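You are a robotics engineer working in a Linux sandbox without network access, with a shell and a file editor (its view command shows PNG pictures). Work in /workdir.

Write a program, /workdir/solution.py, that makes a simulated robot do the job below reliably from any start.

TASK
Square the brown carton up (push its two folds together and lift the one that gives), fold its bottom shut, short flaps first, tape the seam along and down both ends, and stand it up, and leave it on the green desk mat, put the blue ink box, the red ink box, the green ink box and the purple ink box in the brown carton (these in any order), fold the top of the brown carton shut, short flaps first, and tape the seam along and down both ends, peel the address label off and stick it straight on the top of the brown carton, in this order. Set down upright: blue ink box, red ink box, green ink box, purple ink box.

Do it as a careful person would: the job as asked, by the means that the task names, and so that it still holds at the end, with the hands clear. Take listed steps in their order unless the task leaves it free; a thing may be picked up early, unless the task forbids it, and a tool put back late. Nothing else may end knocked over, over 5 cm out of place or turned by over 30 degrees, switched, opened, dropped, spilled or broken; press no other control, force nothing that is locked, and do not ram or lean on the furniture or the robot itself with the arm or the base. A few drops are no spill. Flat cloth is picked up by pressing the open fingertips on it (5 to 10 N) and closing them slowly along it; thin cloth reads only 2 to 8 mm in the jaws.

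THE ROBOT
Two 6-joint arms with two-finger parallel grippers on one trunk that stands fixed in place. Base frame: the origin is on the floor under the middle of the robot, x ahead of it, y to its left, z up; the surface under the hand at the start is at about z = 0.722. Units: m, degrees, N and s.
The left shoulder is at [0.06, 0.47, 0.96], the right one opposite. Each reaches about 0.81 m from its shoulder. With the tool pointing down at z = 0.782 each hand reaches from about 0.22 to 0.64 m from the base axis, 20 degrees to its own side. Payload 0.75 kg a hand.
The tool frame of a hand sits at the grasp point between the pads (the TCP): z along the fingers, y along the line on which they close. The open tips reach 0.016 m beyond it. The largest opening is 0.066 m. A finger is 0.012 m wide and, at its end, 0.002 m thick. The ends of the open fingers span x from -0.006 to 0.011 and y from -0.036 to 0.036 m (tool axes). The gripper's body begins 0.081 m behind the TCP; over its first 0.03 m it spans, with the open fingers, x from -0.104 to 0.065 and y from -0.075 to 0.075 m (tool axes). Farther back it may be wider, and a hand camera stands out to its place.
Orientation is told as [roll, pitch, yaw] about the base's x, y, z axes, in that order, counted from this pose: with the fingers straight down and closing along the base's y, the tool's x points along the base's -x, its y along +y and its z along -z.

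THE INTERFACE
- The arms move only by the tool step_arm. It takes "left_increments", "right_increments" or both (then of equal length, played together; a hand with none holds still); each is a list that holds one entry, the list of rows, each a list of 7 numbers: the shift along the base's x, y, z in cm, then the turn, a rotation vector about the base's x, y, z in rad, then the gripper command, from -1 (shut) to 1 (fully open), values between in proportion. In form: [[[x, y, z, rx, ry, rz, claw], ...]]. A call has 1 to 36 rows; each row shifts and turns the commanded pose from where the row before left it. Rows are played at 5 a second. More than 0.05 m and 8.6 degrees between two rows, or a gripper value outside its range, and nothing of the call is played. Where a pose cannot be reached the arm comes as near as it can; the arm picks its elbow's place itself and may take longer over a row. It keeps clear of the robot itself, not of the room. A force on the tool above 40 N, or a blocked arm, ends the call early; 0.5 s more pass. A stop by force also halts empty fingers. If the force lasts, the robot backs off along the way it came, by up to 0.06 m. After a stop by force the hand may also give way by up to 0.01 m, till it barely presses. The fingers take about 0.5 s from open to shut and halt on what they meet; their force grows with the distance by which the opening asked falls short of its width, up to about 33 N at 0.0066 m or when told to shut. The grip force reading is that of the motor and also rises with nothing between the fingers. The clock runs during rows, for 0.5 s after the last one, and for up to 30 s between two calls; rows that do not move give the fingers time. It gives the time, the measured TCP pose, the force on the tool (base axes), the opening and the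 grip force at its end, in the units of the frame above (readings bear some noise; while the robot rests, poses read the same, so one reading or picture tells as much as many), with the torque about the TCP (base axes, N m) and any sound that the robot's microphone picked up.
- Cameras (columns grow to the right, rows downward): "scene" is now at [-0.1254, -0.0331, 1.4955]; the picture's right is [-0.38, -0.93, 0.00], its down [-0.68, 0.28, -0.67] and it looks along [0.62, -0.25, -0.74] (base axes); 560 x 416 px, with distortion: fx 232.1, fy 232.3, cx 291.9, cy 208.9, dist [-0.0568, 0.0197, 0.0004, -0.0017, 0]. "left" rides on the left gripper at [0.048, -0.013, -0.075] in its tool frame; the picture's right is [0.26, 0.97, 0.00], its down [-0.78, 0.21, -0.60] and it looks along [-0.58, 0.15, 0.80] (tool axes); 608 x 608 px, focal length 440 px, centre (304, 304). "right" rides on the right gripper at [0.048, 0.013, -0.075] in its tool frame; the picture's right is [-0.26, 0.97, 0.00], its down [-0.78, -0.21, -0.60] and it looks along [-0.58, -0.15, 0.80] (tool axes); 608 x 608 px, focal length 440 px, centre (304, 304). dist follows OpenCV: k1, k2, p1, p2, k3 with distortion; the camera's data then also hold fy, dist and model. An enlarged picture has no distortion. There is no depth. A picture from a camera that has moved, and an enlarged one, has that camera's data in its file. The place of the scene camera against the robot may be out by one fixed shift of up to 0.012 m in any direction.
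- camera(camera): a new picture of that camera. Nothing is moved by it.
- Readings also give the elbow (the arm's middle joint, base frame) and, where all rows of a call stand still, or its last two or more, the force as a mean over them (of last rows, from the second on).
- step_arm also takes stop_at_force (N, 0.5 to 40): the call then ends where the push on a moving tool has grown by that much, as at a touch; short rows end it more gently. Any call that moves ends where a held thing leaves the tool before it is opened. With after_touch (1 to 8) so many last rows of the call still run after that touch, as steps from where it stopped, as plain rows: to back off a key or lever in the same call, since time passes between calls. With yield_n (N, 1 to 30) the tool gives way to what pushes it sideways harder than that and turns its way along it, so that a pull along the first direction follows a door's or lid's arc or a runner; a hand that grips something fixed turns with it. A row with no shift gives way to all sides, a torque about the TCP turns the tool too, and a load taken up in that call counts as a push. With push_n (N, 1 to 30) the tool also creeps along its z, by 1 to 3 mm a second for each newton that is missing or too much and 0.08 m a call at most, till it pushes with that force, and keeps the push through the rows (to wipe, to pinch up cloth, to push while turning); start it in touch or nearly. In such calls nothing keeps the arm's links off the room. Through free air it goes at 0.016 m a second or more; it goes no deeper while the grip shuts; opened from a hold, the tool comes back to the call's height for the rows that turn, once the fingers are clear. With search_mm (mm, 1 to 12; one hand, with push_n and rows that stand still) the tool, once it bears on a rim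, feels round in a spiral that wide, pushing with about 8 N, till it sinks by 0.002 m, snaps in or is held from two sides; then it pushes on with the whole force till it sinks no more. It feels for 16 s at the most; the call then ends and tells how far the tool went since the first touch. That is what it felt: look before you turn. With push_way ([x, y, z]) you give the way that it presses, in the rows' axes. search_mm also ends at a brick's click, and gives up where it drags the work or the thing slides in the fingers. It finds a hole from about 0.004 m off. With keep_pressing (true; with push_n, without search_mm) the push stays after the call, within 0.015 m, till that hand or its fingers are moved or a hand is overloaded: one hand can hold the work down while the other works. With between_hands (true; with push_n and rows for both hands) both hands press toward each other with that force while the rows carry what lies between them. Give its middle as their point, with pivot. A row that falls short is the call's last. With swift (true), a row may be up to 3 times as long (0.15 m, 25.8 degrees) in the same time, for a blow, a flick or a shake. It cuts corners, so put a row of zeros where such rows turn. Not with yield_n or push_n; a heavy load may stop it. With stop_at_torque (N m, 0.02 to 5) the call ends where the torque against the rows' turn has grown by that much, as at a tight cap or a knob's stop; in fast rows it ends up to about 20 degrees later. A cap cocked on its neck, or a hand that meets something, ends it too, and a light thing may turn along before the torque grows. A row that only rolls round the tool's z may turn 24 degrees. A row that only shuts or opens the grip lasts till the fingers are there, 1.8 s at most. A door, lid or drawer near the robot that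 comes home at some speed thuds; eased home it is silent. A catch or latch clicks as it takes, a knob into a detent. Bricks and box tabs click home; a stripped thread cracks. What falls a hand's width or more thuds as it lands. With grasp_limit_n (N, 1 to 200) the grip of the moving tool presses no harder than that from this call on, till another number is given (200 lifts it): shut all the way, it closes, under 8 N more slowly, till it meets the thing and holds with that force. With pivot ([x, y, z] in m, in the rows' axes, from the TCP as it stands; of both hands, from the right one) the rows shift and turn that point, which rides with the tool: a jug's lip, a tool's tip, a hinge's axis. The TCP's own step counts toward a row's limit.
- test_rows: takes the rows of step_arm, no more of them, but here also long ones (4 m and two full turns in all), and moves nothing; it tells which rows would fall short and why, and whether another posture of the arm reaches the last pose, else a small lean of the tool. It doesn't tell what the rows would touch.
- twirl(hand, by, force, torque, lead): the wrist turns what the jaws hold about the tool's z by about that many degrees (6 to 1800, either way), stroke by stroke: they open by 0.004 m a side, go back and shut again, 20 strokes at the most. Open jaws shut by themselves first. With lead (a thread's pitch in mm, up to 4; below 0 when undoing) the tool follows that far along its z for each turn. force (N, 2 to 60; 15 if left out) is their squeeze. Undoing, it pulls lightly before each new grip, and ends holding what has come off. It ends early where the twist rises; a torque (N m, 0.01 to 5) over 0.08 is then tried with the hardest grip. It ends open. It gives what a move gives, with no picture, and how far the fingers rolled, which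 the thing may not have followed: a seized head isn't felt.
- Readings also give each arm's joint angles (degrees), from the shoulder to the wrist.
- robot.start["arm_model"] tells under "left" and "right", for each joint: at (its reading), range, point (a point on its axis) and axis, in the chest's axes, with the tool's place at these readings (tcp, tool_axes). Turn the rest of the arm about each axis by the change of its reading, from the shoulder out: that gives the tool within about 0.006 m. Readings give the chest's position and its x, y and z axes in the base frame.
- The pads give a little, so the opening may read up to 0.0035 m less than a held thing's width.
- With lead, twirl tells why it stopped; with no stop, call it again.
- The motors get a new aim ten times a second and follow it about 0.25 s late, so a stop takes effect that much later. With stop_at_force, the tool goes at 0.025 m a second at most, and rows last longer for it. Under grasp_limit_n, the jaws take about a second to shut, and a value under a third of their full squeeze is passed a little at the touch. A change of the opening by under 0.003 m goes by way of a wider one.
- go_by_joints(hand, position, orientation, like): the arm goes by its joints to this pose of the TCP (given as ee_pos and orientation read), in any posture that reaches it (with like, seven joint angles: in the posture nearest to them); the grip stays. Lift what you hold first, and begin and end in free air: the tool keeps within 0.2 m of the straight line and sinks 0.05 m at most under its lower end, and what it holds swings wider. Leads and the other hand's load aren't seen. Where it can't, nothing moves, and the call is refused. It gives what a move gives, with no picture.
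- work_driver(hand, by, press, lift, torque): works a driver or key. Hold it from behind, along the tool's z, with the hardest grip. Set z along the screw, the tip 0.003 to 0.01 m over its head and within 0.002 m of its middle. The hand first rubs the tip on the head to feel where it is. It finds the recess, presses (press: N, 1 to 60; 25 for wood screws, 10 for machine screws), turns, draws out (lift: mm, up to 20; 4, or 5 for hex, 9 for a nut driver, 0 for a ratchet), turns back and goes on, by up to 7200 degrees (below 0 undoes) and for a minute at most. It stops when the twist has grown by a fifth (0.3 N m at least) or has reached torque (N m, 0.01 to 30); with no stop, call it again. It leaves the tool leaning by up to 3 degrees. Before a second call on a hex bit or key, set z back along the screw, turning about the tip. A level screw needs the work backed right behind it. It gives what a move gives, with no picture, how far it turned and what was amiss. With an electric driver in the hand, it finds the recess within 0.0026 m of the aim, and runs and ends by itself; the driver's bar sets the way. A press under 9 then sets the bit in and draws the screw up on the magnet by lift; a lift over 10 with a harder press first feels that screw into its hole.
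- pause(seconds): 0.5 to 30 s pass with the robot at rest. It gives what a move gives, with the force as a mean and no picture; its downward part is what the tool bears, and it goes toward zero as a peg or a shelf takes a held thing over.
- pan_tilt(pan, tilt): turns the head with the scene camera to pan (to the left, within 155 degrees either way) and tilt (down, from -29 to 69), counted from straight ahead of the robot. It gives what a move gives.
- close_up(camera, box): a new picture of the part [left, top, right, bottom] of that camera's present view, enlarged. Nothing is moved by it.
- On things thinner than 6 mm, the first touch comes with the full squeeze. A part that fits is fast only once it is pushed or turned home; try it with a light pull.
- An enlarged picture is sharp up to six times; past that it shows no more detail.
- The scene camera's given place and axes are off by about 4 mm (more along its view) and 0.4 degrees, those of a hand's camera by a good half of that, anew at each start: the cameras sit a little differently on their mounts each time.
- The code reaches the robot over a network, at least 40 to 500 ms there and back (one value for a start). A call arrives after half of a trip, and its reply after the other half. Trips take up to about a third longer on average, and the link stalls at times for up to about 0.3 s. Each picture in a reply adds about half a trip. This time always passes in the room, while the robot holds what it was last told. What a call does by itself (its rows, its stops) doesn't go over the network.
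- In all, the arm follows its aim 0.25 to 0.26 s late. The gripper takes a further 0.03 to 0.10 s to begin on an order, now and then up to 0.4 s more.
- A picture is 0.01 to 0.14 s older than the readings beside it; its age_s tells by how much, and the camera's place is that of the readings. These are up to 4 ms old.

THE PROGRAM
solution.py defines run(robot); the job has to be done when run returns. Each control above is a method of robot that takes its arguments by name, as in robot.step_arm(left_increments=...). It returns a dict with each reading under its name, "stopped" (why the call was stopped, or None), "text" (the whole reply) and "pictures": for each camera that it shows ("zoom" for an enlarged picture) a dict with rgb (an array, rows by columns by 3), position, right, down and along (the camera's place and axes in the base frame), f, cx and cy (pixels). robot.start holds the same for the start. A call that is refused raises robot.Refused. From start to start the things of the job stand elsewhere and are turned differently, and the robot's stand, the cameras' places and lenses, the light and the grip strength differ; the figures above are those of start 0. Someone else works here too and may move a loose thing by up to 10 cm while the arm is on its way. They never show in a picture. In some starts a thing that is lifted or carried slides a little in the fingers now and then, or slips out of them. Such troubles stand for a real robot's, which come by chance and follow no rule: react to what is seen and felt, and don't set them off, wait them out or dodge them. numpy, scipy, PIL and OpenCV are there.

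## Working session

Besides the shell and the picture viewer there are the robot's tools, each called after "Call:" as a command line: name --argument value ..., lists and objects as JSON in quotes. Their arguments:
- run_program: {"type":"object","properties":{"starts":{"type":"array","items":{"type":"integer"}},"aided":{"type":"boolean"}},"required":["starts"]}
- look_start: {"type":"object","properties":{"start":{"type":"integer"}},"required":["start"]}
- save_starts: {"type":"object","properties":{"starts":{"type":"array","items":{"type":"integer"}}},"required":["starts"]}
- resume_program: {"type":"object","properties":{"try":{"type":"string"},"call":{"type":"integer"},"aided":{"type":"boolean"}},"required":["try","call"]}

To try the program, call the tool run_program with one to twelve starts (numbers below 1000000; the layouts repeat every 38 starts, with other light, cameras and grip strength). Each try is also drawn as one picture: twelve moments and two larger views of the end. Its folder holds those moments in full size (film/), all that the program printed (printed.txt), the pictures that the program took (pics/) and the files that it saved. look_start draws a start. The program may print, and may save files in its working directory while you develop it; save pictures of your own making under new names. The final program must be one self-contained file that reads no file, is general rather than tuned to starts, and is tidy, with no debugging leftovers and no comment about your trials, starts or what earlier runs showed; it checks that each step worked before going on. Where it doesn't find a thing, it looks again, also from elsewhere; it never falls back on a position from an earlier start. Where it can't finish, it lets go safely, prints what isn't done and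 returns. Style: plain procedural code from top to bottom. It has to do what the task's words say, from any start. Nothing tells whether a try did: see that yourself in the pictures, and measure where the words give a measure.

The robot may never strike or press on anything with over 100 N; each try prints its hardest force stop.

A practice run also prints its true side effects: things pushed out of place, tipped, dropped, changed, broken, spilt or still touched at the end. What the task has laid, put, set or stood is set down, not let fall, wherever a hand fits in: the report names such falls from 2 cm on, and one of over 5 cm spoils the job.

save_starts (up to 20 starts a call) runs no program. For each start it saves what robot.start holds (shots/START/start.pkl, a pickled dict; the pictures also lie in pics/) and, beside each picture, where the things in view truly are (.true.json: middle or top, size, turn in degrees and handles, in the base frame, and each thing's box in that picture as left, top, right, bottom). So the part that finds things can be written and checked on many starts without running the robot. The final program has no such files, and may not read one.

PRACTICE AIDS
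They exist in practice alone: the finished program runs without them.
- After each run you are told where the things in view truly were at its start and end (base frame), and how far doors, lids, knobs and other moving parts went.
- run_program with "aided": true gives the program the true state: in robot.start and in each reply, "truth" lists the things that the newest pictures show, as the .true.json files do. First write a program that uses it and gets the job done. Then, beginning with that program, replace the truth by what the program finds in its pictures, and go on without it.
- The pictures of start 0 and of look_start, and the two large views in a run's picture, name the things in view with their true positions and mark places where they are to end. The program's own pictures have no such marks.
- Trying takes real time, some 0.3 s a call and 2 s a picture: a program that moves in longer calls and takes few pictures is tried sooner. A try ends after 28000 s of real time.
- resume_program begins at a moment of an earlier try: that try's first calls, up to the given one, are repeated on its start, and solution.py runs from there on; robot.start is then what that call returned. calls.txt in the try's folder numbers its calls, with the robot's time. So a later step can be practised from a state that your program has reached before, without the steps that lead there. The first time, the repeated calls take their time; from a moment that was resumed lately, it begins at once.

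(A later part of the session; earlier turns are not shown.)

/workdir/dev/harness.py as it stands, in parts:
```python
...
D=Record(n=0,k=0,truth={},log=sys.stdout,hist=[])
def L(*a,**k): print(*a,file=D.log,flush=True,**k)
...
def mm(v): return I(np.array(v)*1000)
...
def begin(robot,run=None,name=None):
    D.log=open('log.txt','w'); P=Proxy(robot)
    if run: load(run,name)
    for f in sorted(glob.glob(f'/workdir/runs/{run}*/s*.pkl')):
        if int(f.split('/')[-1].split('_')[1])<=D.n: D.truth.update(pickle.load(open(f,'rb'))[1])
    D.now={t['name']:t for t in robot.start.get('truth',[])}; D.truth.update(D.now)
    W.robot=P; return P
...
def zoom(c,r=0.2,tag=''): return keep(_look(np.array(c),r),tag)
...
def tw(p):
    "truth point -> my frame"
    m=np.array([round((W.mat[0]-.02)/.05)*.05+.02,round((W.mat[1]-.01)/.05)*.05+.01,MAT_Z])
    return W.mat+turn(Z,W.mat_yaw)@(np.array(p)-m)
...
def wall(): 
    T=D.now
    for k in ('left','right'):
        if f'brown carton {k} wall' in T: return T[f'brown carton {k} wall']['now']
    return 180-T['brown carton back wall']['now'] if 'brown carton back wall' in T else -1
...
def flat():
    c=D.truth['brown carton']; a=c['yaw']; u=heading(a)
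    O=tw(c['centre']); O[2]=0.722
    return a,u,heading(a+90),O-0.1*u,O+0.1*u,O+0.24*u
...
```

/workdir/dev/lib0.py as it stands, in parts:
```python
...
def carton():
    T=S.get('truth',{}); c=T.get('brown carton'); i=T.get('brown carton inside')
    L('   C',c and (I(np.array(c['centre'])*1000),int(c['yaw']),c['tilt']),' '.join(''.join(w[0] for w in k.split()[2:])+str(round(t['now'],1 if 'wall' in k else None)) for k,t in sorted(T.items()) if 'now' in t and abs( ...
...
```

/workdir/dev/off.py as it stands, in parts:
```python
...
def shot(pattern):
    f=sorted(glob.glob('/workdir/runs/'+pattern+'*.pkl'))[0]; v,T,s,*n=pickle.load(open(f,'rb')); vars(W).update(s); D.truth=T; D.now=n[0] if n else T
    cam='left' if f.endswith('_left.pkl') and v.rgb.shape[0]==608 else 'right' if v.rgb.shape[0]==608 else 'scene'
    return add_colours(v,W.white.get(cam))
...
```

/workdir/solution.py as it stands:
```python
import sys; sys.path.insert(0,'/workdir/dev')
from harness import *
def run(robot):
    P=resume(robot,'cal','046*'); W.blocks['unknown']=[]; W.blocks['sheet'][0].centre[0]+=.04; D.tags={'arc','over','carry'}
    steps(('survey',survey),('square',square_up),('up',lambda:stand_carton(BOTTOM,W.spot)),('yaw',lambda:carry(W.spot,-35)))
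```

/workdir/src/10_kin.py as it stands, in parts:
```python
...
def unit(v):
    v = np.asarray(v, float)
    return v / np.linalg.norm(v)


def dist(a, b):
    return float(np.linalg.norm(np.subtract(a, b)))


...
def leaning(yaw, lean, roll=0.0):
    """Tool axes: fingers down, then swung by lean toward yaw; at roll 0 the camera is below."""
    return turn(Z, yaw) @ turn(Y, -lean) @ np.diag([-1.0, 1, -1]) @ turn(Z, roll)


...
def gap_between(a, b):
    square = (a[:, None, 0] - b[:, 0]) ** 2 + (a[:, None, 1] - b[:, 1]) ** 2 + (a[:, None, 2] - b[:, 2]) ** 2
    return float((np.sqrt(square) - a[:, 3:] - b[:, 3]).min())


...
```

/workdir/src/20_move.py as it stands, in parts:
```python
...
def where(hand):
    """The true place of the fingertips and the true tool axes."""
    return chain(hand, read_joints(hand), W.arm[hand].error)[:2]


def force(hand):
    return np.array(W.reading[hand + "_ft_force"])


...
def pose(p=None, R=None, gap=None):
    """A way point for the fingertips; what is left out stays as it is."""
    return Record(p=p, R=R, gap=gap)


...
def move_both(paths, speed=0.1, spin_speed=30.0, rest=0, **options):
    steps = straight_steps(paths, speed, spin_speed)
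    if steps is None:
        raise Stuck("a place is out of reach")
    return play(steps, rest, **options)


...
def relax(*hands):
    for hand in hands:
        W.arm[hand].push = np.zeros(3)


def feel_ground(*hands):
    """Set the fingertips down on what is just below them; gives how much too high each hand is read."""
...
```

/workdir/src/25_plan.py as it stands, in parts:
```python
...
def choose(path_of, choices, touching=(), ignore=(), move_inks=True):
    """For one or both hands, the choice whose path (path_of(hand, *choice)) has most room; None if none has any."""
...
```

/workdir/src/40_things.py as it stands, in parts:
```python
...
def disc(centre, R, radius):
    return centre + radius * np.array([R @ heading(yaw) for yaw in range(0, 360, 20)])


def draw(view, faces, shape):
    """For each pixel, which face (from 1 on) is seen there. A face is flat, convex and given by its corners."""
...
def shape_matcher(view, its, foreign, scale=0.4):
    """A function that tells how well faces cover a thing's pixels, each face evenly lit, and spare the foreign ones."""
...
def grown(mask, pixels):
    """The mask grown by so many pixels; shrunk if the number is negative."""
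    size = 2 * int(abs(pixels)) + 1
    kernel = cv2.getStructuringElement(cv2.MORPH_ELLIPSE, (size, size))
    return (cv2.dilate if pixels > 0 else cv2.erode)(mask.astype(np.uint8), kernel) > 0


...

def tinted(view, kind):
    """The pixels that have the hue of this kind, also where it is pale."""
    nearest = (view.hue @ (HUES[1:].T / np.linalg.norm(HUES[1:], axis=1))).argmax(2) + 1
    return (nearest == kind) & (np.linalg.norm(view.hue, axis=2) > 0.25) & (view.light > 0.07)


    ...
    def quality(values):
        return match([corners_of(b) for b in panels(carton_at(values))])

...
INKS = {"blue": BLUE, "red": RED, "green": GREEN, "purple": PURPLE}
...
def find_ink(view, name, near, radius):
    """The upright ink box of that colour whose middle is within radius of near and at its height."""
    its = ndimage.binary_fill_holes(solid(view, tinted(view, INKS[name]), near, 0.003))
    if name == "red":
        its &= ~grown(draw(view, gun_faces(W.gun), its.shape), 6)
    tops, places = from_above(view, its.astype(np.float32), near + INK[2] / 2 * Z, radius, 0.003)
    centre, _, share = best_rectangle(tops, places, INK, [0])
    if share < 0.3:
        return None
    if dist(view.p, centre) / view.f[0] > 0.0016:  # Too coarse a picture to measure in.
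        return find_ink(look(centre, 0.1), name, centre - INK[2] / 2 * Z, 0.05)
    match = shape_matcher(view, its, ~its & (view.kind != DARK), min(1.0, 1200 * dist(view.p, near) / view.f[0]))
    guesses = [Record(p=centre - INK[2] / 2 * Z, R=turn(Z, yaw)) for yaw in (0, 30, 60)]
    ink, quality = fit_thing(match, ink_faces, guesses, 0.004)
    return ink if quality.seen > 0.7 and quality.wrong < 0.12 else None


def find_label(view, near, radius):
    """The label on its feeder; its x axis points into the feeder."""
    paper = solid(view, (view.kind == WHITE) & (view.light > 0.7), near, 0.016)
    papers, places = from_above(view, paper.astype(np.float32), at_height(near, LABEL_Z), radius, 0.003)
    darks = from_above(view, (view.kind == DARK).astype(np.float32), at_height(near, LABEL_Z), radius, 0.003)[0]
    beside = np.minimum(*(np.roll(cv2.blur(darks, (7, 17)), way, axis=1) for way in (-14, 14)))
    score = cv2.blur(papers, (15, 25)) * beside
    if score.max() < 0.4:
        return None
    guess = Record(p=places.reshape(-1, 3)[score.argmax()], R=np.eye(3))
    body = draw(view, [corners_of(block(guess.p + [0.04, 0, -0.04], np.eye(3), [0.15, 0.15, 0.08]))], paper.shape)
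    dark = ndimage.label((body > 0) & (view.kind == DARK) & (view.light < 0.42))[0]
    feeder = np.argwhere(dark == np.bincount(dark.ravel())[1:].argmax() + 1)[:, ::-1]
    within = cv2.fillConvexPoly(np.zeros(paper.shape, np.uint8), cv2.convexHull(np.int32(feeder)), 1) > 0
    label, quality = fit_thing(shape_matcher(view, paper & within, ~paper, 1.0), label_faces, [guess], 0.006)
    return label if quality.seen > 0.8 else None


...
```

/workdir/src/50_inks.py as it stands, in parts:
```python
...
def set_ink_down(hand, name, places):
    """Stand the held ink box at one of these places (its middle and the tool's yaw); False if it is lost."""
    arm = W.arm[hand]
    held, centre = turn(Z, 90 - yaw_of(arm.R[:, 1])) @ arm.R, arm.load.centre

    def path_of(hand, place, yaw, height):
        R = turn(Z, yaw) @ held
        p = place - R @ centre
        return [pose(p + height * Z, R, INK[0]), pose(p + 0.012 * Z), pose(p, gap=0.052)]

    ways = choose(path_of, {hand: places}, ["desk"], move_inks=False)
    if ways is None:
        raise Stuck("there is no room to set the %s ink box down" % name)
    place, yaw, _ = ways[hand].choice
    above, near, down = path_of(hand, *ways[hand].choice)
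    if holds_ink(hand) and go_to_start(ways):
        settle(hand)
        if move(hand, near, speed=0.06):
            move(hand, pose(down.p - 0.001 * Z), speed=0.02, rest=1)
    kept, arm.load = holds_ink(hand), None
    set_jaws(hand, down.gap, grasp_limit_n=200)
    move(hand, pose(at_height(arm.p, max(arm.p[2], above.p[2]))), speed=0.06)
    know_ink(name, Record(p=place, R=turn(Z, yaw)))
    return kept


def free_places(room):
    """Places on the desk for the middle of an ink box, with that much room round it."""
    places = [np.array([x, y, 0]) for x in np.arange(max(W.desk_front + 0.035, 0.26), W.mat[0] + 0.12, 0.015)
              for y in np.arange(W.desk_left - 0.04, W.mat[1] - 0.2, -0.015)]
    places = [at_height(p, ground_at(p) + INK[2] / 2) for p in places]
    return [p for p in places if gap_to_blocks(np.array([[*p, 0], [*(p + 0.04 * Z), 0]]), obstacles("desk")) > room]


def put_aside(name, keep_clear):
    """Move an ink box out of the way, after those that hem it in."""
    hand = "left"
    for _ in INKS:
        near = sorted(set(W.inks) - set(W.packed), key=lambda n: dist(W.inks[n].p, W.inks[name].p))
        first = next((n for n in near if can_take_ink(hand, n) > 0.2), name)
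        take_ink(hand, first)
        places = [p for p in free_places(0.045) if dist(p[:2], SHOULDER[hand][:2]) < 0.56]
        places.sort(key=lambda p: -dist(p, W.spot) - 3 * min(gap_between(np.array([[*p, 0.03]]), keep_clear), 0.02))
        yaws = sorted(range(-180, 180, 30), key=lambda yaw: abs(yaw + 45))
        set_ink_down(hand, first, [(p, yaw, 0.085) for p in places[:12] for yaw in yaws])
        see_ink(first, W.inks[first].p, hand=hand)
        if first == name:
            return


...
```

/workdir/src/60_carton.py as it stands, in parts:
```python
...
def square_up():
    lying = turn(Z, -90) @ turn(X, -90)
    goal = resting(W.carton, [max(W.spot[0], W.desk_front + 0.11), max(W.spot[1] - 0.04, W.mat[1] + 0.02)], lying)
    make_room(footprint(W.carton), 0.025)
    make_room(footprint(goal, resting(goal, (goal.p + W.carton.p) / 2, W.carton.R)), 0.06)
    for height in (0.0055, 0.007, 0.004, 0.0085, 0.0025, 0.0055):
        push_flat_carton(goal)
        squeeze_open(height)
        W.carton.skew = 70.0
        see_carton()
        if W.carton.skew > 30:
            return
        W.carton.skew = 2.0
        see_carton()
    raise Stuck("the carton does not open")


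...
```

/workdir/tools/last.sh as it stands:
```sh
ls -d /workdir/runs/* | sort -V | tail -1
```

View /workdir/pics/m.png

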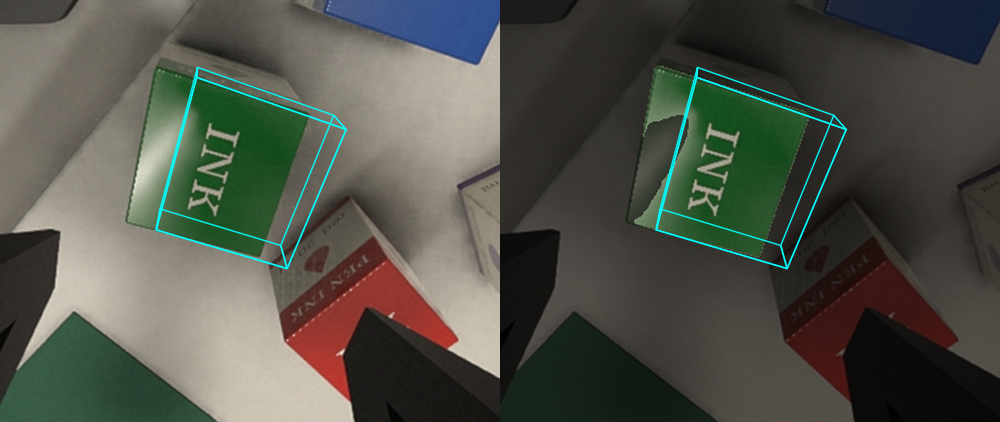

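```bash
cd /workdir && python3 - <<'E'
p='src/40_things.py'; s=open(p).read()
s=s.replace('''def tinted(view, kind):''','''def hull(mask):
    """The convex hull of the mask's largest patch."""
    patches = ndimage.label(mask)[0]
    largest = np.argwhere(patches == np.bincount(patches.ravel(), minlength=2)[1:].argmax() + 1)[:, ::-1]
    within = np.zeros(mask.shape, np.uint8)
    return (cv2.fillConvexPoly(within, cv2.convexHull(np.int32(largest)), 1) if len(largest) else within) > 0


def tinted(view, kind):''')
s=s.replace('''    dark = ndimage.label((body > 0) & (view.kind == DARK) & (view.light < 0.42))[0]
    feeder = np.argwhere(dark == np.bincount(dark.ravel())[1:].argmax() + 1)[:, ::-1]
    within = cv2.fillConvexPoly(np.zeros(paper.shape, np.uint8), cv2.convexHull(np.int32(feeder)), 1) > 0
''','''    within = hull((body > 0) & (view.kind == DARK) & (view.light < 0.42))
''')
s=s.replace('''    match = shape_matcher(view, its, ~its & (view.kind != DARK), min(1.0, 1200 * dist(view.p, near) / view.f[0]))
''','''    pixels = 0.001 * view.f[0] / dist(view.p, centre)
    its = hull(grown(grown(its, -pixels), pixels) & (draw(view, [disc(centre, view.R, 0.045)], its.shape) > 0))
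    match = shape_matcher(view, its, ~its * np.where(view.light < 0.25, 0.3, 1), min(1.0, 1.2 / pixels))
''')
s=s.replace("return ink if quality.seen > 0.7 and quality.wrong < 0.12 else None","return ink if quality.seen > 0.7 and quality.wrong < 0.15 and quality.missed < 0.25 else None")
open(p,'w').write(s)
p='src/50_inks.py'; s=open(p).read()
s=s.replace('''    ways = choose(path_of, {hand: places}, ["desk"], move_inks=False)
    if ways is None:
''','''    ways = None
    for first in range(0, len(places), 24):
        more = choose(path_of, {hand: places[first:first + 24]}, ["desk"], move_inks=False)
        if more and (ways is None or more[hand].room > ways[hand].room):
            ways = more
        if ways and ways[hand].room > 0.6:
            break
    if ways is None:
''')
s=s.replace('''        places = [p for p in free_places(0.045) if dist(p[:2], SHOULDER[hand][:2]) < 0.56]
        places.sort(key=lambda p: -dist(p, W.spot) - 3 * min(gap_between(np.array([[*p, 0.03]]), keep_clear), 0.02))
        yaws = sorted(range(-180, 180, 30), key=lambda yaw: abs(yaw + 45))
        set_ink_down(hand, first, [(p, yaw, 0.085) for p in places[:12] for yaw in yaws])
''','''        places = free_places(0.03)
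        places.sort(key=lambda p: 0.05 * p[0] - p[1] - 3 * min(gap_between(np.array([[*p, 0.03]]), keep_clear), 0.01))
        set_ink_down(hand, first, [(p, yaw, 0.085) for p in places for yaw in (0, 180, -20, 160, -45, 135, -90, 90)])
''')
s=s.replace("W.mat[0] + 0.12, 0.015)\n              for y in np.arange(W.desk_left - 0.04, W.mat[1] - 0.2, -0.015)]","W.mat[0] + 0.12, 0.011)\n              for y in np.arange(W.desk_left - 0.035, W.mat[1] - 0.2, -0.015)]")
open(p,'w').write(s)
p='src/60_carton.py'; s=open(p).read()
s=s.replace("max(W.spot[1] - 0.04, W.mat[1] + 0.02)","max(W.spot[1] - 0.08, W.mat[1] + 0.02)")
open(p,'w').write(s)
E
cat > /tmp/b.py <<'E'
import sys; sys.path.insert(0,'/workdir/dev')
from off import *
for f in sorted(glob.glob('/workdir/runs/04[89]*/s*_left.pkl')):
    v=shot(f[len('/workdir/runs/'):-4]); out=[]
    for n in INKS:
        t=D.now.get(n+' ink box')
        if t and n in W.inks:
            i=find_ink(v,n,W.inks[n].p,.05); out.append(n[0]+' '+('None' if i is None else mm((i.p-tw(t['centre']))[:2])))
    print(f[-30:],out)
E
python3 /tmp/b.py
```

```text
ns/048_start11/s11_70_left.pkl ['b None', 'r None', 'g None']
ns/048_start11/s12_73_left.pkl ['b None', 'r 0 0', 'g None']
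ns/048_start11/s15_86_left.pkl ['b 0 0', 'r None', 'g None', 'p None']
s/048_start11/s16_101_left.pkl ['b None', 'r 4 -1', 'g None', 'p None']
s/048_start11/s19_107_left.pkl ['b -1 -2', 'r 0 -1', 'g None', 'p None']
s/048_start11/s20_125_left.pkl ['b None', 'r None', 'g 1 -2', 'p 2 -1']
s/048_start11/s23_130_left.pkl ['b None', 'r None', 'g 2 1', 'p None']
s/048_start11/s24_143_left.pkl ['b 3 -2', 'r 4 -1', 'g None', 'p None']
s/048_start11/s34_178_left.pkl ['b 0 -1', 'r None', 'g None', 'p None']
s/048_start11/s35_195_left.pkl ['b None', 'r 3 -2', 'g 2 -2', 'p None']
s/048_start11/s38_201_left.pkl ['b None', 'r None', 'g 0 -2', 'p None']
s/048_start11/s40_217_left.pkl ['b 3 -2', 'r 4 -1', 'g None', 'p None']
s/048_start11/s42_220_left.pkl ['b 1 -1', 'r None', 'g None', 'p None']
s/048_start11/s43_231_left.pkl ['b None', 'r 3 -2', 'g None', 'p None']
s/048_start11/s46_236_left.pkl ['b None', 'r None', 'g 0 -1', 'p None']
s/048_start11/s48_255_left.pkl ['b 3 -2', 'r 4 -1', 'g None', 'p None']
s/048_start11/s50_258_left.pkl ['b 1 -1', 'r None', 'g None', 'p None']
s/048_start11/s51_276_left.pkl ['b None', 'r 3 -1', 'g 1 -2', 'p 2 -1']
s/048_start11/s54_281_left.pkl ['b None', 'r None', 'g 0 -2', 'p None']
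s/048_start11/s56_294_left.pkl ['b None', 'r None', 'g 0 -2', 'p None']
s/048_start11/s57_308_left.pkl ['b 4 -2', 'r 4 -1', 'g None', 'p None']
s/048_start11/s59_311_left.pkl ['b 1 -1', 'r None', 'g None', 'p None']
s/048_start11/s60_326_left.pkl ['b None', 'r 3 -2', 'g 1 -2', 'p None']
s/048_start11/s63_331_left.pkl ['b None', 'r None', 'g 1 -2', 'p None']
s/048_start11/s65_344_left.pkl ['b 3 -3', 'r 4 -2', 'g None', 'p None']
s/048_start11/s67_347_left.pkl ['b 1 -1', 'r None', 'g None', 'p None']
s/048_start11/s68_361_left.pkl ['b None', 'r 3 -2', 'g 2 -1', 'p None']
s/048_start11/s71_366_left.pkl ['b None', 'r None', 'g 0 -1', 'p None']
s/048_start11/s73_383_left.pkl ['b 3 -2', 'r 4 -1', 'g None', 'p None']
s/048_start11/s75_386_left.pkl ['b 1 0', 'r None', 'g None', 'p None']
s/048_start11/s76_404_left.pkl ['b None', 'r 3 -2', 'g 2 -2', 'p 2 -1']
s/048_start11/s79_409_left.pkl ['b None', 'r None', 'g 1 -1', 'p None']
s/048_start11/s81_423_left.pkl ['b 4 -2', 'r 4 -1', 'g None', 'p None']
ns/049_start11/s13_72_left.pkl ['b 0 -1', 'r None', 'g None', 'p None']
ns/049_start11/s14_90_left.pkl ['b 0 -1', 'r 3 -1', 'g None', 'p 1 -1']
ns/049_start11/s15_92_left.pkl ['b None', 'r 3 -2', 'g None', 'p None']
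s/049_start11/s16_110_left.pkl ['b None', 'r 0 0', 'g -1 -1', 'p None']
s/049_start11/s17_112_left.pkl ['b -1 1', 'r 1 -1', 'g 4 -2', 'p None']
s/049_start11/s18_126_left.pkl ['b None', 'r 1 -1', 'g 1 -3', 'p 2 2']
s/049_start11/s25_152_left.pkl ['b None', 'r 1 -2', 'g None', 'p 2 -1']
```

Call:
resume_program --try "046_start11" --call 57 --aided true

```text
start 11: the program ran to its end; ended at 734 s after 387 calls; force stops 0; side effects: none; picture: runs/050_start11/film.png
truly, at the start (base frame, m): brown carton middle [0.534, -0.275, 0.724], turned -119.0 degrees; green desk mat top [0.52, -0.24, 0.722], turned -90.0 degrees; blue ink box middle [0.451, -0.017, 0.752], turned 8.0 degrees; brown carton inside top [0.491, -0.25, 0.795], turned -119.0 degrees; red ink box middle [0.516, 0.042, 0.751], turned -163.0 degrees; green ink box middle [0.37, 0.028, 0.751], turned -7.0 degrees; purple ink box middle [0.469, 0.122, 0.751], turned 163.0 degrees; address label middle [0.612, 0.061, 0.795], turned -104.0 degrees; brown carton left bottom flap middle [0.473, -0.206, 0.73], turned to 0.0 degrees (shut 90.0, open 0.0); brown carton front bottom flap middle [0.455, -0.23, 0.724], turned to 0.0 degrees (shut 90.0, open 0.0); brown carton back bottom flap middle [0.386, -0.352, 0.733], turned to 0.0 degrees (shut 90.0, open 0.0); brown carton left wall middle [0.549, -0.248, 0.73], turned to 2.0 degrees (shut 90.0, open 0.0); brown carton back wall middle [0.466, -0.397, 0.733], turned to 178.0 degrees (shut 90.0, open 0.0); brown carton left top flap middle [0.625, -0.291, 0.73], turned to 0.0 degrees (shut 90.0, open 0.0); label feeder middle [0.651, 0.052, 0.757], turned -104.0 degrees; brown carton front top flap middle [0.614, -0.319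, 0.724], turned to 0.0 degrees (shut 90.0, open 0.0)
truly, at the end (base frame, m): brown carton middle [0.416, -0.007, 0.777], turned -83.0 degrees; green desk mat top [0.52, -0.24, 0.722], turned -90.0 degrees; blue ink box middle [0.377, 0.136, 0.751], turned -90.0 degrees; brown carton inside top [0.371, -0.05, 0.837], turned -83.0 degrees; red ink box middle [0.516, 0.042, 0.751], turned -163.0 degrees; green ink box middle [0.523, 0.135, 0.751], turned -90.0 degrees; purple ink box middle [0.469, 0.122, 0.751], turned 163.0 degrees; address label middle [0.612, 0.061, 0.795], turned -104.0 degrees; brown carton left wall middle [0.414, 0.008, 0.84], turned to 37.9 degrees (shut 90.0, open 0.0); brown carton left bottom flap middle [0.327, -0.002, 0.84], turned to 0.1 degrees (shut 90.0, open 0.0); brown carton left top flap middle [0.501, 0.018, 0.84], turned to 0.1 degrees (shut 90.0, open 0.0); brown carton front bottom flap middle [0.325, -0.017, 0.776], turned to -0.1 degrees (shut 90.0, open 0.0); brown carton front top flap middle [0.506, 0.004, 0.777], turned to 0.0 degrees (shut 90.0, open 0.0); brown carton back wall middle [0.432, -0.147, 0.795], turned to 142.1 degrees (shut 90.0, open 0.0); brown carton back bottom flap middle [0.342, -0.157, 0.794], turned to 0.6 degrees (shut 90.0, open 0.0); label feeder middle [0.651, 0.052, 0.757], turned -104.0 degrees
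truly, parts that move: brown carton left bottom flap turns from 90 (shut) to 0 (open) degrees: 0 at the start, 0 to 0.1 on the way, 0.1 at the end; brown carton front bottom flap turns from 90 (shut) to 0 (open) degrees: 0 at the start, -0.1 to 0 on the way, -0.1 at the end; brown carton back bottom flap turns from 90 (shut) to 0 (open) degrees: 0 at the start, 0 to 0.8 on the way, 0.6 at the end; brown carton left wall turns from 90 (shut) to 0 (open) degrees: 2 at the start, 2 to 92.2 on the way, 37.9 at the end; brown carton back wall turns from 90 (shut) to 0 (open) degrees: 178 at the start, 87.8 to 178 on the way, 142.1 at the end; brown carton left top flap turns from 90 (shut) to 0 (open) degrees: 0 at the start, 0 to 0.1 on the way, 0.1 at the end; brown carton front top flap turns from 90 (shut) to 0 (open) degrees: 0 at the start, -0.1 to 0 on the way, 0 at the end; brown carton right bottom flap turns from 90 (shut) to 0 (open) degrees: -0 at the start, -0.4 to -0 on the way, -0.3 at the end
```

```bash
cd /workdir; D=$(sh tools/last.sh); tail -n +10 $D/log.txt | cut -c1-150
```

```text
== mark survey call 70 t 113.9
70 choose path_to_ink l(3,15,0.066) r0.97 0s
72 blue ink box 448 -18 751 err 0 0 -1 y-1 tilt3
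80 choose set_ink_down l(359 134 751,0,0.085) r1.00 0s
87 blue ink box 359 134 751 err 1 -1 0 y1 tilt0
87 choose push_flat_carton r(626 -370 722,-720 694 0,0.09,20) r1.00 0s
89 carton 534 -276 -119 err 2 -1 0 y0.1 t0 skew 2/2 flaps 0 0 0 0 / - 0 0 0 (- 0 0 -) q 98 2 2 x1
92 ground {'r': 4.7}
95 carton 448 -231 -108 err 3 0 0 y-0.1 t0 skew 2/2 flaps 0 0 0 0 / - 0 0 0 (- 0 0 -) q 98 1 3 x1
95 choose push_flat_carton r(480 -495 722,538 843 0,0.09,0) r1.00 0s
97 carton 448 -231 -108 err 3 0 0 y-0.1 t0 skew 2/2 flaps 0 0 0 0 / - 0 0 0 (0 - - 0) q 98 1 2 x1
100 ground {'r': 1.6}
103 carton 410 -187 -88 err 2 0 0 y-0.3 t0 skew 2/2 flaps 0 0 0 0 / - 0 0 0 (- 0 - 0) q 98 1 2 x1
103 choose push_flat_carton r(288 -262 722,844 537 0,0.03,0) r1.00 0s
105 carton 410 -188 -88 err 2 -1 0 y-0.5 t1 skew 2/2 flaps 0 0 0 0 / - 0 0 0 (- 0 0 0) q 70 1 1 x1
108 ground {'r': -1.5}
111 carton 445 -180 -93 err 1 0 0 y-0.9 t1 skew 2/2 flaps 0 0 0 0 / - 0 0 0 (- 0 0 1) q 68 1 0 x1
111 choose squeeze_open l(32,-90,15) r0.51 r(30,90,0) r1.00 0s
114 carton 446 -181 -92 err 2 -1 0 y-0.1 t0 skew 2/2 flaps 0 0 0 0 / - 0 0 0 (- 0 0 1) q 98 1 2 x1
117 ground {'l': 2.4, 'r': 0.2}
123 arc l p 451 -79 724 e 1 0 0 | 0 0 -1 F -1 14 1 g 0.0 P -1 -15 -1
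123 arc r p 437 -420 756 e 0 -2 1 | 0 0 0 F 4 -14 -6 g 0.0 P 1 15 -1
   B 440 -250 742 yaw -92.3 up [  5 -85   0] skew 2.0 bb1
125 arc l p 451 -79 724 e 1 0 -1 | 0 0 0 F 0 10 4 g 0.0 P 0 -10 -1
125 arc r p 437 -418 774 e 0 -5 1 | 0 0 0 F 4 -12 -3 g 0.0 P 0 10 -1
   B 440 -248 751 yaw -92.3 up [  8 -82   0] skew 2.0 bb1
127 arc l p 455 -76 724 e 6 3 0 | 0 0 0 F -2 11 4 g 0.0 P 0 -6 -1
127 arc r p 439 -409 806 e 2 -13 1 | 0 -1 -1 F 4 -12 -4 g 0.0 P 0 6 -1
   B 444 -242 767 yaw -92.8 up [ 13 -77   0] skew 2.0 
129 arc l p 465 -69 725 e 15 10 0 | 0 0 1 F -5 13 6 g 0.0 P 0 -4 -1
129 arc r p 448 -391 842 e 9 -30 2 | -1 -1 -3 F -2 -15 0 g 0.0 P 0 4 -2
   B 453 -230 785 yaw -92.8 up [ 20 -70   0] skew 2.0 
  !! 131 step_arm stopped in row 7 (right hand): the arm was blocked (hand on something outside); the commanded pose is now the measured one
131 arc l p 463 -69 724 e 0 0 0 | 0 0 0 F -3 3 0 g 0.0 P 0 -3 -1
131 arc r p 459 -384 864 e 0 0 0 | 0 0 0 F 0 0 2 g 0.0 P 0 3 -2
   B 458 -243 731 yaw -90.7 up [ -2 -88   0] skew 2.0 bt1
133 arc l p 446 -91 736 e -4 -12 12 | -1 -1 0 F 11 -13 -6 g 0.0 P 0 -3 -1
133 arc r p 436 -276 868 e -5 5 3 | 0 0 1 F -1 0 -1 g 0.0 P 0 3 -2
   B 457 -261 728 yaw -86.8 up [  0 -90   0] skew 2.0 bb1 bt1
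138 over l p 458 -1 824 e 5 -6 16 | -1 -1 0 F 9 -8 -4 g 0.0
138 over r p 443 -228 853 e -1 -1 1 | 0 0 0 F -4 -3 1 g 0.0 P 0 0 -4
   B 457 -261 728 yaw -86.8 up [  0 -90   0] skew 2.0 bb1 bt1
142 over l p 460 64 891 e 5 -7 17 | -1 -1 0 F 7 -6 -4 g 0.0
142 over r p 445 -184 824 e 0 -2 1 | 0 0 0 F -4 -3 3 g 0.0 P 0 0 -2
   B 457 -261 728 yaw -86.8 up [  0 -90   0] skew 2.0 bb1 bt1
144 over l p 460 64 892 e 4 -7 18 | -1 -1 0 F 7 -6 -2 g 0.0
144 over r p 445 -184 823 e 0 -2 1 | 0 0 0 F -5 -2 2 g 0.0 P 0 0 -2
   B 457 -261 728 yaw -86.8 up [  0 -90   0] skew 2.0 bb1 bt1
152 carton 455 -192 -87 err 2 -1 0 y-0.2 t0 skew 2/2 flaps 0 0 0 0 / - 0 - 1 (- 0 - 1) q 98 1 2 x1
153 carton 456 -191 -87 err 2 -1 0 y-0.1 t0 skew 2/2 flaps 0 0 0 0 / - 0 - 1 (- 0 - 1) q 98 1 2 x1
153 choose squeeze_open l(42,-90,15) r0.39 r(30,90,0) r1.00 0s
153 choose path_to_ink l(0,0,0.066) r1.00 0s
156 green ink box 369 28 751 err 2 1 0 y-0 tilt0
160 choose set_ink_down l(524 134 751,0,0.085) r1.00 0s
166 green ink box 523 133 751 err 3 -1 0 y0 tilt0
166 choose squeeze_open l(42,90,15) r0.87 r(30,90,0) r1.00 0s
169 carton 455 -191 -87 err 2 -1 0 y-0.1 t0 skew 2/2 flaps 0 0 0 0 / - - 0 1 (- 0 0 1) q 98 1 1 x1
172 ground {'l': 2.2, 'r': 2.4}
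178 arc l p 414 -118 728 e -36 -28 4 | -1 0 -3 F -2 3 2 g 0.0 P 1 -15 -1
178 arc r p 453 -347 764 e -6 34 5 | 1 0 3 F 6 -1 -4 g 0.0 P -1 15 -1
   B 454 -284 728 yaw -77.8 up [  0 -90   0] skew 2.0 bb1
180 arc l p 427 -109 727 e -23 -20 3 | -1 0 -2 F -3 5 4 g 0.0 P 1 -10 -1
180 arc r p 455 -354 783 e -4 21 4 | 1 0 2 F 7 1 -5 g 0.0 P -1 10 -1
   B 454 -284 728 yaw -77.8 up [  0 -90   0] skew 2.0 bb1
182 arc l p 434 -103 727 e -15 -14 2 | 0 0 -1 F 1 0 3 g 0.0 P 0 -6 -1
182 arc r p 454 -345 813 e -5 13 2 | 0 1 2 F 0 1 -5 g 0.0 P 0 6 -1
   B 454 -284 728 yaw -77.8 up [  0 -90   0] skew 2.0 bb1
184 arc l p 440 -98 726 e -9 -9 1 | 0 0 -1 F -2 2 2 g 0.0 P 0 -4 -1
184 arc r p 455 -316 848 e -1 8 2 | 0 0 1 F 1 0 -5 g 0.0 P 0 4 -2
   B 454 -284 728 yaw -77.8 up [  0 -90   0] skew 2.0 bb1
186 arc l p 440 -98 726 e -9 -9 1 | 0 0 -1 F -3 4 2 g 0.0 P 0 -3 -1
186 arc r p 452 -273 868 e -2 7 2 | 0 0 1 F 2 0 -4 g 0.0 P 0 3 -2
   B 454 -284 728 yaw -77.8 up [  0 -90   0] skew 2.0 bb1
188 arc l p 441 -98 726 e -9 -8 2 | 0 0 -1 F -3 4 2 g 0.0 P 0 -3 -1
188 arc r p 453 -237 872 e 1 7 2 | 0 0 1 F -6 -1 0 g 0.0 P 0 3 -2
   B 454 -284 728 yaw -77.8 up [  0 -90   0] skew 2.0 bb1
193 over l p 446 -5 808 e 0 1 0 | 0 0 0 F 4 -4 -6 g 0.0
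193 over r p 450 -190 857 e 1 -1 -1 | 0 0 0 F -7 -3 2 g 0.0 P 0 0 -4
   B 454 -284 728 yaw -77.8 up [  0 -90   0] skew 2.0 
197 over l p 442 59 874 e 1 -1 -1 | 0 0 0 F 6 -5 -4 g 0.0
197 over r p 447 -145 829 e 0 0 1 | 0 0 0 F -5 -4 3 g 0.0 P 0 0 -2
   B 454 -284 728 yaw -77.8 up [  0 -90   0] skew 2.0 
199 over l p 442 59 874 e 0 -1 -1 | 0 0 0 F 6 -4 -4 g 0.0
199 over r p 447 -144 829 e 0 1 1 | 0 0 0 F -5 -3 3 g 0.0 P 0 0 -2
   B 454 -284 728 yaw -77.8 up [  0 -90   0] skew 2.0 
207 carton 442 -217 -79 err 3 -1 0 y-0.8 t1 skew 2/2 flaps 0 0 0 0 / - 0 - 0 (- 0 0 1) q 98 1 3 x1
208 carton 441 -216 -78 err 2 -1 0 y-0.3 t0 skew 2/2 flaps 0 0 0 0 / - 0 - 0 (- 0 0 1) q 98 1 3 x1
208 choose push_flat_carton r(507 -450 722,-668 744 0,0.045,0) r1.00 0s
210 carton 442 -217 -78 err 2 -1 0 y-0.4 t0 skew 2/2 flaps 0 0 0 0 / - 0 0 0 (- 0 - 1) q 98 1 2 x1
213 ground {'r': 2.0}
216 carton 435 -182 -83 err 2 0 0 y-0.1 t0 skew 2/2 flaps 0 0 0 0 / - 0 0 0 (- - - 1) q 98 1 2 x1
216 choose squeeze_open l(42,90,0) r1.00 r(30,90,0) r1.00 0s
219 carton 435 -183 -83 err 2 -1 0 y-0.1 t0 skew 2/2 flaps 0 0 0 0 / - - 0 0 (- 0 0 1) q 98 1 1 x1
222 ground {'l': 2.4, 'r': 1.5}
228 arc l p 422 -81 723 e 1 1 -1 | 0 0 0 F -8 19 5 g 0.0 P 2 -15 -1
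228 arc r p 469 -413 762 e 1 2 5 | 0 0 0 F 6 -14 -4 g 0.0 P -2 15 -1
   B 443 -247 744 yaw -82.2 up [  0 -90   0] skew 14.9 
230 arc l p 423 -82 725 e 1 0 0 | 0 0 1 F -4 12 5 g 0.0 P 1 -10 -1
230 arc r p 470 -412 780 e 3 -2 4 | 0 -1 0 F 7 -11 -4 g 0.0 P -1 10 -1
   B 443 -246 752 yaw -82.2 up [  3 -87   0] skew 14.9 
232 arc l p 424 -81 724 e 2 1 0 | 0 0 0 F -8 16 7 g 0.0 P 1 -6 -1
232 arc r p 469 -405 813 e 4 -12 5 | 0 -1 -1 F 7 -11 -2 g 0.0 P -1 6 -1
   B 442 -242 769 yaw -82.3 up [ 10 -80   0] skew 12.8 
234 arc l p 433 -75 724 e 12 7 0 | 0 0 1 F -4 9 4 g 0.0 P 0 -4 -1
234 arc r p 462 -362 846 e 2 -4 4 | 0 0 0 F 5 -3 -2 g 0.0 P 0 4 -2
   B 440 -218 786 yaw -83.2 up [  3 -87   0] skew 49.7 bb1
236 arc l p 433 -76 725 e 11 6 0 | 0 0 1 F -3 10 4 g 0.0 P 0 -3 -1
236 arc r p 456 -313 866 e 1 2 2 | 0 0 0 F 2 -3 -3 g 0.0 P 0 3 -2
   B 437 -195 796 yaw -83.0 up [  1 -89   0] skew 73.8 
238 arc l p 433 -76 725 e 11 6 0 | 0 0 1 F -1 6 4 g 0.0 P 0 -3 -1
238 arc r p 451 -278 871 e 1 1 3 | 0 0 0 F 2 -2 -4 g 0.0 P 0 3 -2
   B 435 -177 798 yaw -82.7 up [  0 -89   1] skew 89.2 
243 over l p 414 5 806 e 3 4 -3 | 0 1 1 F 6 -5 -7 g 0.0
243 over r p 449 -233 855 e 5 -8 0 | 0 0 0 F -6 -4 3 g 0.0 P 0 0 -4
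   B 424 -115 830 yaw -80.6 up [-24 -66   0] skew 90.8 bb1
247 over l p 404 68 872 e 1 1 -2 | 0 0 0 F 6 -4 -4 g 0.0
247 over r p 441 -184 826 e 3 -3 0 | 0 0 0 F -6 -3 2 g 0.0 P 0 0 -2
   B 415 -58 849 yaw -79.9 up [-43 -47   1] skew 83.8 
249 over l p 403 68 873 e 1 1 -2 | 0 0 0 F 6 -4 -4 g 0.0
249 over r p 441 -184 826 e 3 -3 1 | 0 0 0 F -4 -4 1 g 0.0 P 0 0 -2
   B 415 -57 849 yaw -79.7 up [-43 -47   1] skew 83.8 
   box unseen {}
261 carton 440 -129 -85 no truth q 93 2 4 x3
== mark square call 262 t 418.6
262 choose path_to_ink l(1,0,0.066) r1.00 0s
264 blue ink box 360 136 751 err 2 1 0 y0 tilt0
271 choose set_ink_down l(359 134 751,0,0.085) r1.00 0s
281 blue ink box 355 136 751 err 3 -1 0 y1 tilt0
281 choose path_to_ink l(1,0,0.066) r1.00 0s
283 blue ink box 354 138 751 err 2 1 0 y0 tilt0
291 choose set_ink_down l(359 134 751,0,0.085) r1.00 0s
301 blue ink box 355 136 751 err 3 -1 0 y1 tilt0
301 choose path_to_ink l(1,0,0.066) r1.00 0s
303 blue ink box 353 139 751 err 1 2 0 y0 tilt0
311 choose set_ink_down l(359 134 751,0,0.085) r1.00 0s
321 blue ink box 356 133 751 err 3 -1 0 y1 tilt0
321 choose path_to_ink l(1,0,0.066) r1.00 0s
323 blue ink box 355 136 751 err 2 2 0 y0 tilt0
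331 choose set_ink_down l(359 134 751,0,0.085) r1.00 0s
341 blue ink box 355 137 751 err 3 -2 0 y0 tilt0
341 choose carry l(56,0,0.012) r0.45 r(56,0,0.012) r1.00 1s
341 choose path_to_ink l(1,0,0.066) r1.00 0s
343 blue ink box 354 140 751 err 2 1 0 y1 tilt0
350 choose set_ink_down l(381 134 751,0,0.085) r0.96 0s
357 blue ink box 382 132 751 err 3 -2 0 y1 tilt0
357 choose carry l(56,0,0.012) r0.45 r(56,0,0.012) r1.00 1s
357 choose path_to_ink l(1,0,0.066) r1.00 0s
359 blue ink box 381 135 751 err 2 1 0 y0 tilt0
367 choose set_ink_down l(381 134 751,0,0.085) r1.00 0s
376 blue ink box 378 135 751 err 3 -2 0 y1 tilt0
376 choose carry l(56,0,0.012) r0.45 r(56,0,0.012) r1.00 1s
376 choose path_to_ink l(1,0,0.066) r1.00 0s
378 blue ink box 377 138 751 err 2 1 0 y0 tilt0
384 choose set_ink_down l(381 134 751,0,0.085) r0.92 0s
392 blue ink box 379 134 751 err 4 -2 0 y0 tilt0
392 choose carry l(56,0,0.012) r0.45 r(56,0,0.012) r1.00 1s
392 choose path_to_ink l(1,0,0.066) r1.00 0s
394 blue ink box 378 137 751 err 2 1 0 y1 tilt0
402 choose set_ink_down l(381 134 751,0,0.085) r1.00 0s
409 blue ink box 379 134 751 err 3 -2 0 y1 tilt0
409 choose carry l(56,0,0.012) r0.45 r(56,0,0.012) r1.00 1s
409 choose path_to_ink l(1,0,0.066) r1.00 0s
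411 blue ink box 378 137 751 err 2 1 0 y1 tilt0
418 choose set_ink_down l(381 134 751,0,0.085) r0.95 0s
428 blue ink box 378 135 751 err 3 -2 0 y0 tilt0
428 choose carry l(56,0,0.012) r0.45 r(56,0,0.012) r1.00 1s
428 choose path_to_ink l(1,0,0.066) r1.00 0s
430 blue ink box 377 138 751 err 2 1 0 y-0 tilt0
436 choose set_ink_down l(381 134 751,0,0.085) r0.97 0s
443 blue ink box 378 133 751 err 4 -2 0 y1 tilt0
", line 190, in steps
    try: f(); mark(name)
         ~^^
  File "solution.py", line 5, in <lambda>
    steps(('survey',survey),('square',square_up),('up',lambda:stand_carton(BOTTOM,W.spot)),('yaw',lambda:carry(W.spot,-35)))
                                                              ~~~~~~~~~~~~^^^^^^^^^^^^^^^
  File "/workdir/src/60_carton.py", line 166, in stand_carton
    carry(place if is_lying(W.carton) else W.spot, -85, -90 if points[0] > 0.3 else 90)
    ~~~~~^^^^^^^^^^^^^^^^^^^^^^^^^^^^^^^^^^^^^^^^^^^^^^^^^^^^^^^^^^^^^^^^^^^^^^^^^^^^^^
  File "/workdir/src/60_carton.py", line 144, in carry
    paths = get_ready("turn the carton", path_of, dict.fromkeys(HANDS, choices), see_carton, ignore=["carton"])
  File "/workdir/src/25_plan.py", line 89, in get_ready
    raise Stuck("things keep moving before I can " + task)
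harness.Stuck: things keep moving before I can turn the carton
```

```bash
cd /workdir && head -c 2600 runs/018*/log.txt; echo ...; sed -n 1,60p runs/023*/solution.py; for d in runs/046_start* runs/05*; do echo $d $(stat -c %y $d/solution.py $d/log.txt $d/film.png | cut -c12-19) $(ls $d/pics | wc -l); done
```

```text
64  l p 480 29 726 e -3 1 1 | 0 0 -1 F -12 10 13 g 0.0
66  r p 443 -342 723 e -2 -2 -2 | 0 0 0 F -9 -1 10 g 0.0
== mark sq call 68 t 142.7
73  l p 485 17 726 e 3 1 1 | 0 0 0 F -1 18 4 g 0.0
73  r p 443 -320 743 e -3 7 1 | 1 1 0 F -1 -16 -5 g 0.0
   C ('470 -84 724', -97, 0) bw173.2 lw6.8
== mark open call 74 t 150.7
...
import sys; sys.path.insert(0,'/workdir/dev')
from harness import *
def run(robot):
    P=begin(robot,'019','square')
    a,u,v,A,B,C=flat(); th=wall()
    def look_(): zoom(B+0.05*Z,0.28); tcarton()
    off=where('right')[0]-(B+0.14*(cos(th)*u+sin(th)*Z)); L(off)
    off[2]-=0.002
    def arc(th): return B+0.14*(cos(th)*u+sin(th)*Z)+off
    W.arm['right'].push=-6*Z-1.5*u; move('right',pose(arc(90)),rest=2); st()
    W.arm['left'].push=0*Z
    move('left',pose(A-0.03*u+0.01*Z),pose(A-0.12*u+0.12*Z)); park('left')
    look_(); mark('held')
    th=90
    for top in (105,120,135,150,165):
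        for t in np.linspace(th,top,3)[1:]:
            W.arm['right'].push=-5*(cos(t)*u+sin(t)*Z)*sin(t)**4+1.5*(-sin(t)*u+cos(t)*Z)
            move('right',pose(arc(t)),speed=0.05)
        note(P.pause(seconds=1))
        st('right'); look_(); th=top
        if wall()<top-12: break
    for t in np.linspace(th,90,6):
        W.arm['right'].push=-5*(cos(t)*u+sin(t)*Z)*sin(t)**4
        move('right',pose(arc(t)),speed=0.05)
    look_()
    W.arm['right'].push=0*Z; move('right',*[pose(arc(t)+0.001*Z) for t in np.linspace(90,50,6)],speed=0.03); shift('right',0.03*u)
    look_();note(P.pause(seconds=10));look_()
    mark('set')
runs/046_start11 04:53:13 04:55:27 00:00:00 50
runs/046_start12 04:53:14 04:55:58 00:00:00 50
runs/046_start14 04:53:14 04:55:58 00:00:00 50
runs/046_start21 04:53:12 04:55:38 00:00:00 50
runs/046_start26 04:53:41 04:55:53 00:00:00 50
runs/046_start8 04:53:40 04:56:21 00:00:00 50
runs/050_start11 05:34:04 05:51:42 00:00:00 162
```

```bash
cd /workdir && cat runs/023*/log.txt | cut -c1-120 | tail -32; cd runs/050_start11; stat -c '%y %n' s*.png | cut -c12-19,36- | sed -n '18,50p' | tr '\n' ' '; grep -n "" calls.txt | sed -n '108,116p' | cut -c1-100
```

```text
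[ 0.001 -0.001  0.005]
87  l p 500 29 727 e 15 13 1 | 0 0 2 F 0 9 6 g 0.0
87  r p 463 -170 867 e 1 1 2 | 0 0 0 F -6 -3 8 g 0.0
   C ('477 -71 724', -98, 0) bw89.5 lw90.5 rw90.5
== mark held call 90 t 172.3
93  r p 469 -134 862 e 1 1 2 | 0 0 0 F -4 -3 8 g 0.0
   C ('477 -71 724', -98, 0) bw75.1 lw104.9 rw104.9
97  r p 474 -99 849 e 1 3 3 | 0 0 0 F -4 -3 5 g 0.0
   C ('477 -71 724', -98, 0) bw59.4 lw120.6 rw120.6
101  r p 479 -71 827 e 1 2 3 | 0 0 0 F -5 -4 6 g 0.0
   C ('477 -71 724', -98, 0) bw45.0 lw135.0 rw135.0
105  r p 497 -49 827 e 16 2 32 | 3 -2 -2 F -9 -11 24 g 0.0
   C ('492 -49 724', -97, 0) bw45.0 lw135.0 rw135.0
   C ('479 -74 724', -97, 0) bw88.4 lw91.6 rw91.6
   C ('479 -74 724', -97, 0) bw105.1 lw74.9 rw74.9
   C ('479 -74 724', -97, 0) bw105.1 lw74.9 rw74.9
== mark set call 118 t 213.8
05:37:00 s18_103_.png 05:37:10 s19_105_.png 05:37:29 s20_111_.png 05:37:45 s21_114_.png 05:38:20 s22_124_arc.png 05:38:25 s23_126_arc.png 05:38:32 s24_128_arc.png 05:38:40 s25_130_arc.png 05:38:47 s26_132_arc.png 05:38:56 s27_134_arc.png 05:39:06 s28_139_over.png 05:39:15 s29_143_over.png 05:39:19 s30_145_over.png 05:39:43 s31_152_.png 05:39:47 s32_153_.png 05:39:57 s33_156_left.png 05:40:25 s34_166_left.png 05:40:36 s35_169_.png 05:40:54 s36_179_arc.png 05:40:57 s37_181_arc.png 05:41:00 s38_183_arc.png 05:41:05 s39_185_arc.png 05:41:12 s40_187_arc.png 05:41:15 s41_189_arc.png 05:41:22 s42_194_over.png 05:41:28 s43_198_over.png 05:41:32 s44_200_over.png 05:41:42 s45_207_.png 05:41:45 s46_208_.png 05:41:53 s47_210_.png 05:42:04 s48_216_.png 05:42:13 s49_219_.png 05:42:32 s50_229_arc.png 108:108 184.0 s step_arm
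109:109 185.7 s step_arm
110:110 187.1 s step_arm
111:111 187.3 s close_up
112:112 191.6 s step_arm
113:113 194.5 s step_arm
114:114 194.7 s close_up
115:115 197.7 s step_arm
116:116 199.2 s step_arm
```

```bash
cd /workdir && cat > solution.py <<'E'
import sys; sys.path.insert(0,'/workdir/dev')
from harness import *
def run(robot):
    P=begin(robot,'050',169); left,right=W.arm['left'],W.arm['right']; zoom(W.carton.p,.3)
    high=None
    for ll,lr,lh,rl,rh in ((32,90,0,30,3.5),(26,90,0,30,3.5),(42,90,0,30,1),(42,90,0,24,3.5),(42,90,2,30,3.5),(50,90,0,30,3.5),(42,90,0,36,3.5),(42,90,0,30,5.5),(42,90,0,30,3.5)):
        a,u,v,A,B,C=flat(); A=A-.002*u; C=C+.002*u
        Rl,Rr=leaning(a,ll,lr),leaning(a+180,rl,90)
        move_both({'left':[pose(A-.015*u+.008*Z,Rl,0)],'right':[pose(C+.028*u+.008*Z,Rr,0)]})
        high=feel_ground(*HANDS)
        stop=A+(high['left']+lh/1000)*Z; fold=C+(high['right']+rh/1000)*Z
        move_both({"left": [pose(stop - 0.01 * u)], "right": [pose(fold + 0.01 * u)]}, speed=0.03, rest=1)
        out=[]
        for push,rise in ((0,0),(5,0),(10,0),(11,.008),(13,.008),(15,.008),(17,.008),(19,.008)):
            way=unit(fold+rise*Z-stop); left.push,right.push=push*way-2*Z*(lh==0),-1.15*push*way
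            ok=move_both({"left": [pose(stop)], "right": [pose(fold + rise * Z)]}, speed=0.03, rest=2)
            if push>5: out.append(f"{push}:{wall()}({force('left')@-u:.0f},{force('right')@u:.0f})")
            if wall()>2.6 or not ok: break
        L((ll,lr,lh,rl,rh),mm(list(high.values())),*out,'e',mm(where('left')[0]-left.p),'|',mm(where('right')[0]-right.p),'d',mm(dist(where('left')[0],where('right')[0])))
        left.push,right.push=5*u-2*Z,-5*u
        move_both({"left": [pose(stop)], "right": [pose(fold)]}, speed=0.03, rest=1); relax(*HANDS)
        move_both({"left": [pose(stop-.015*u+.002*Z)], "right": [pose(fold+.015*u)]}, speed=0.05); L('    rest',wall())
E
```

```text
(no output)
```

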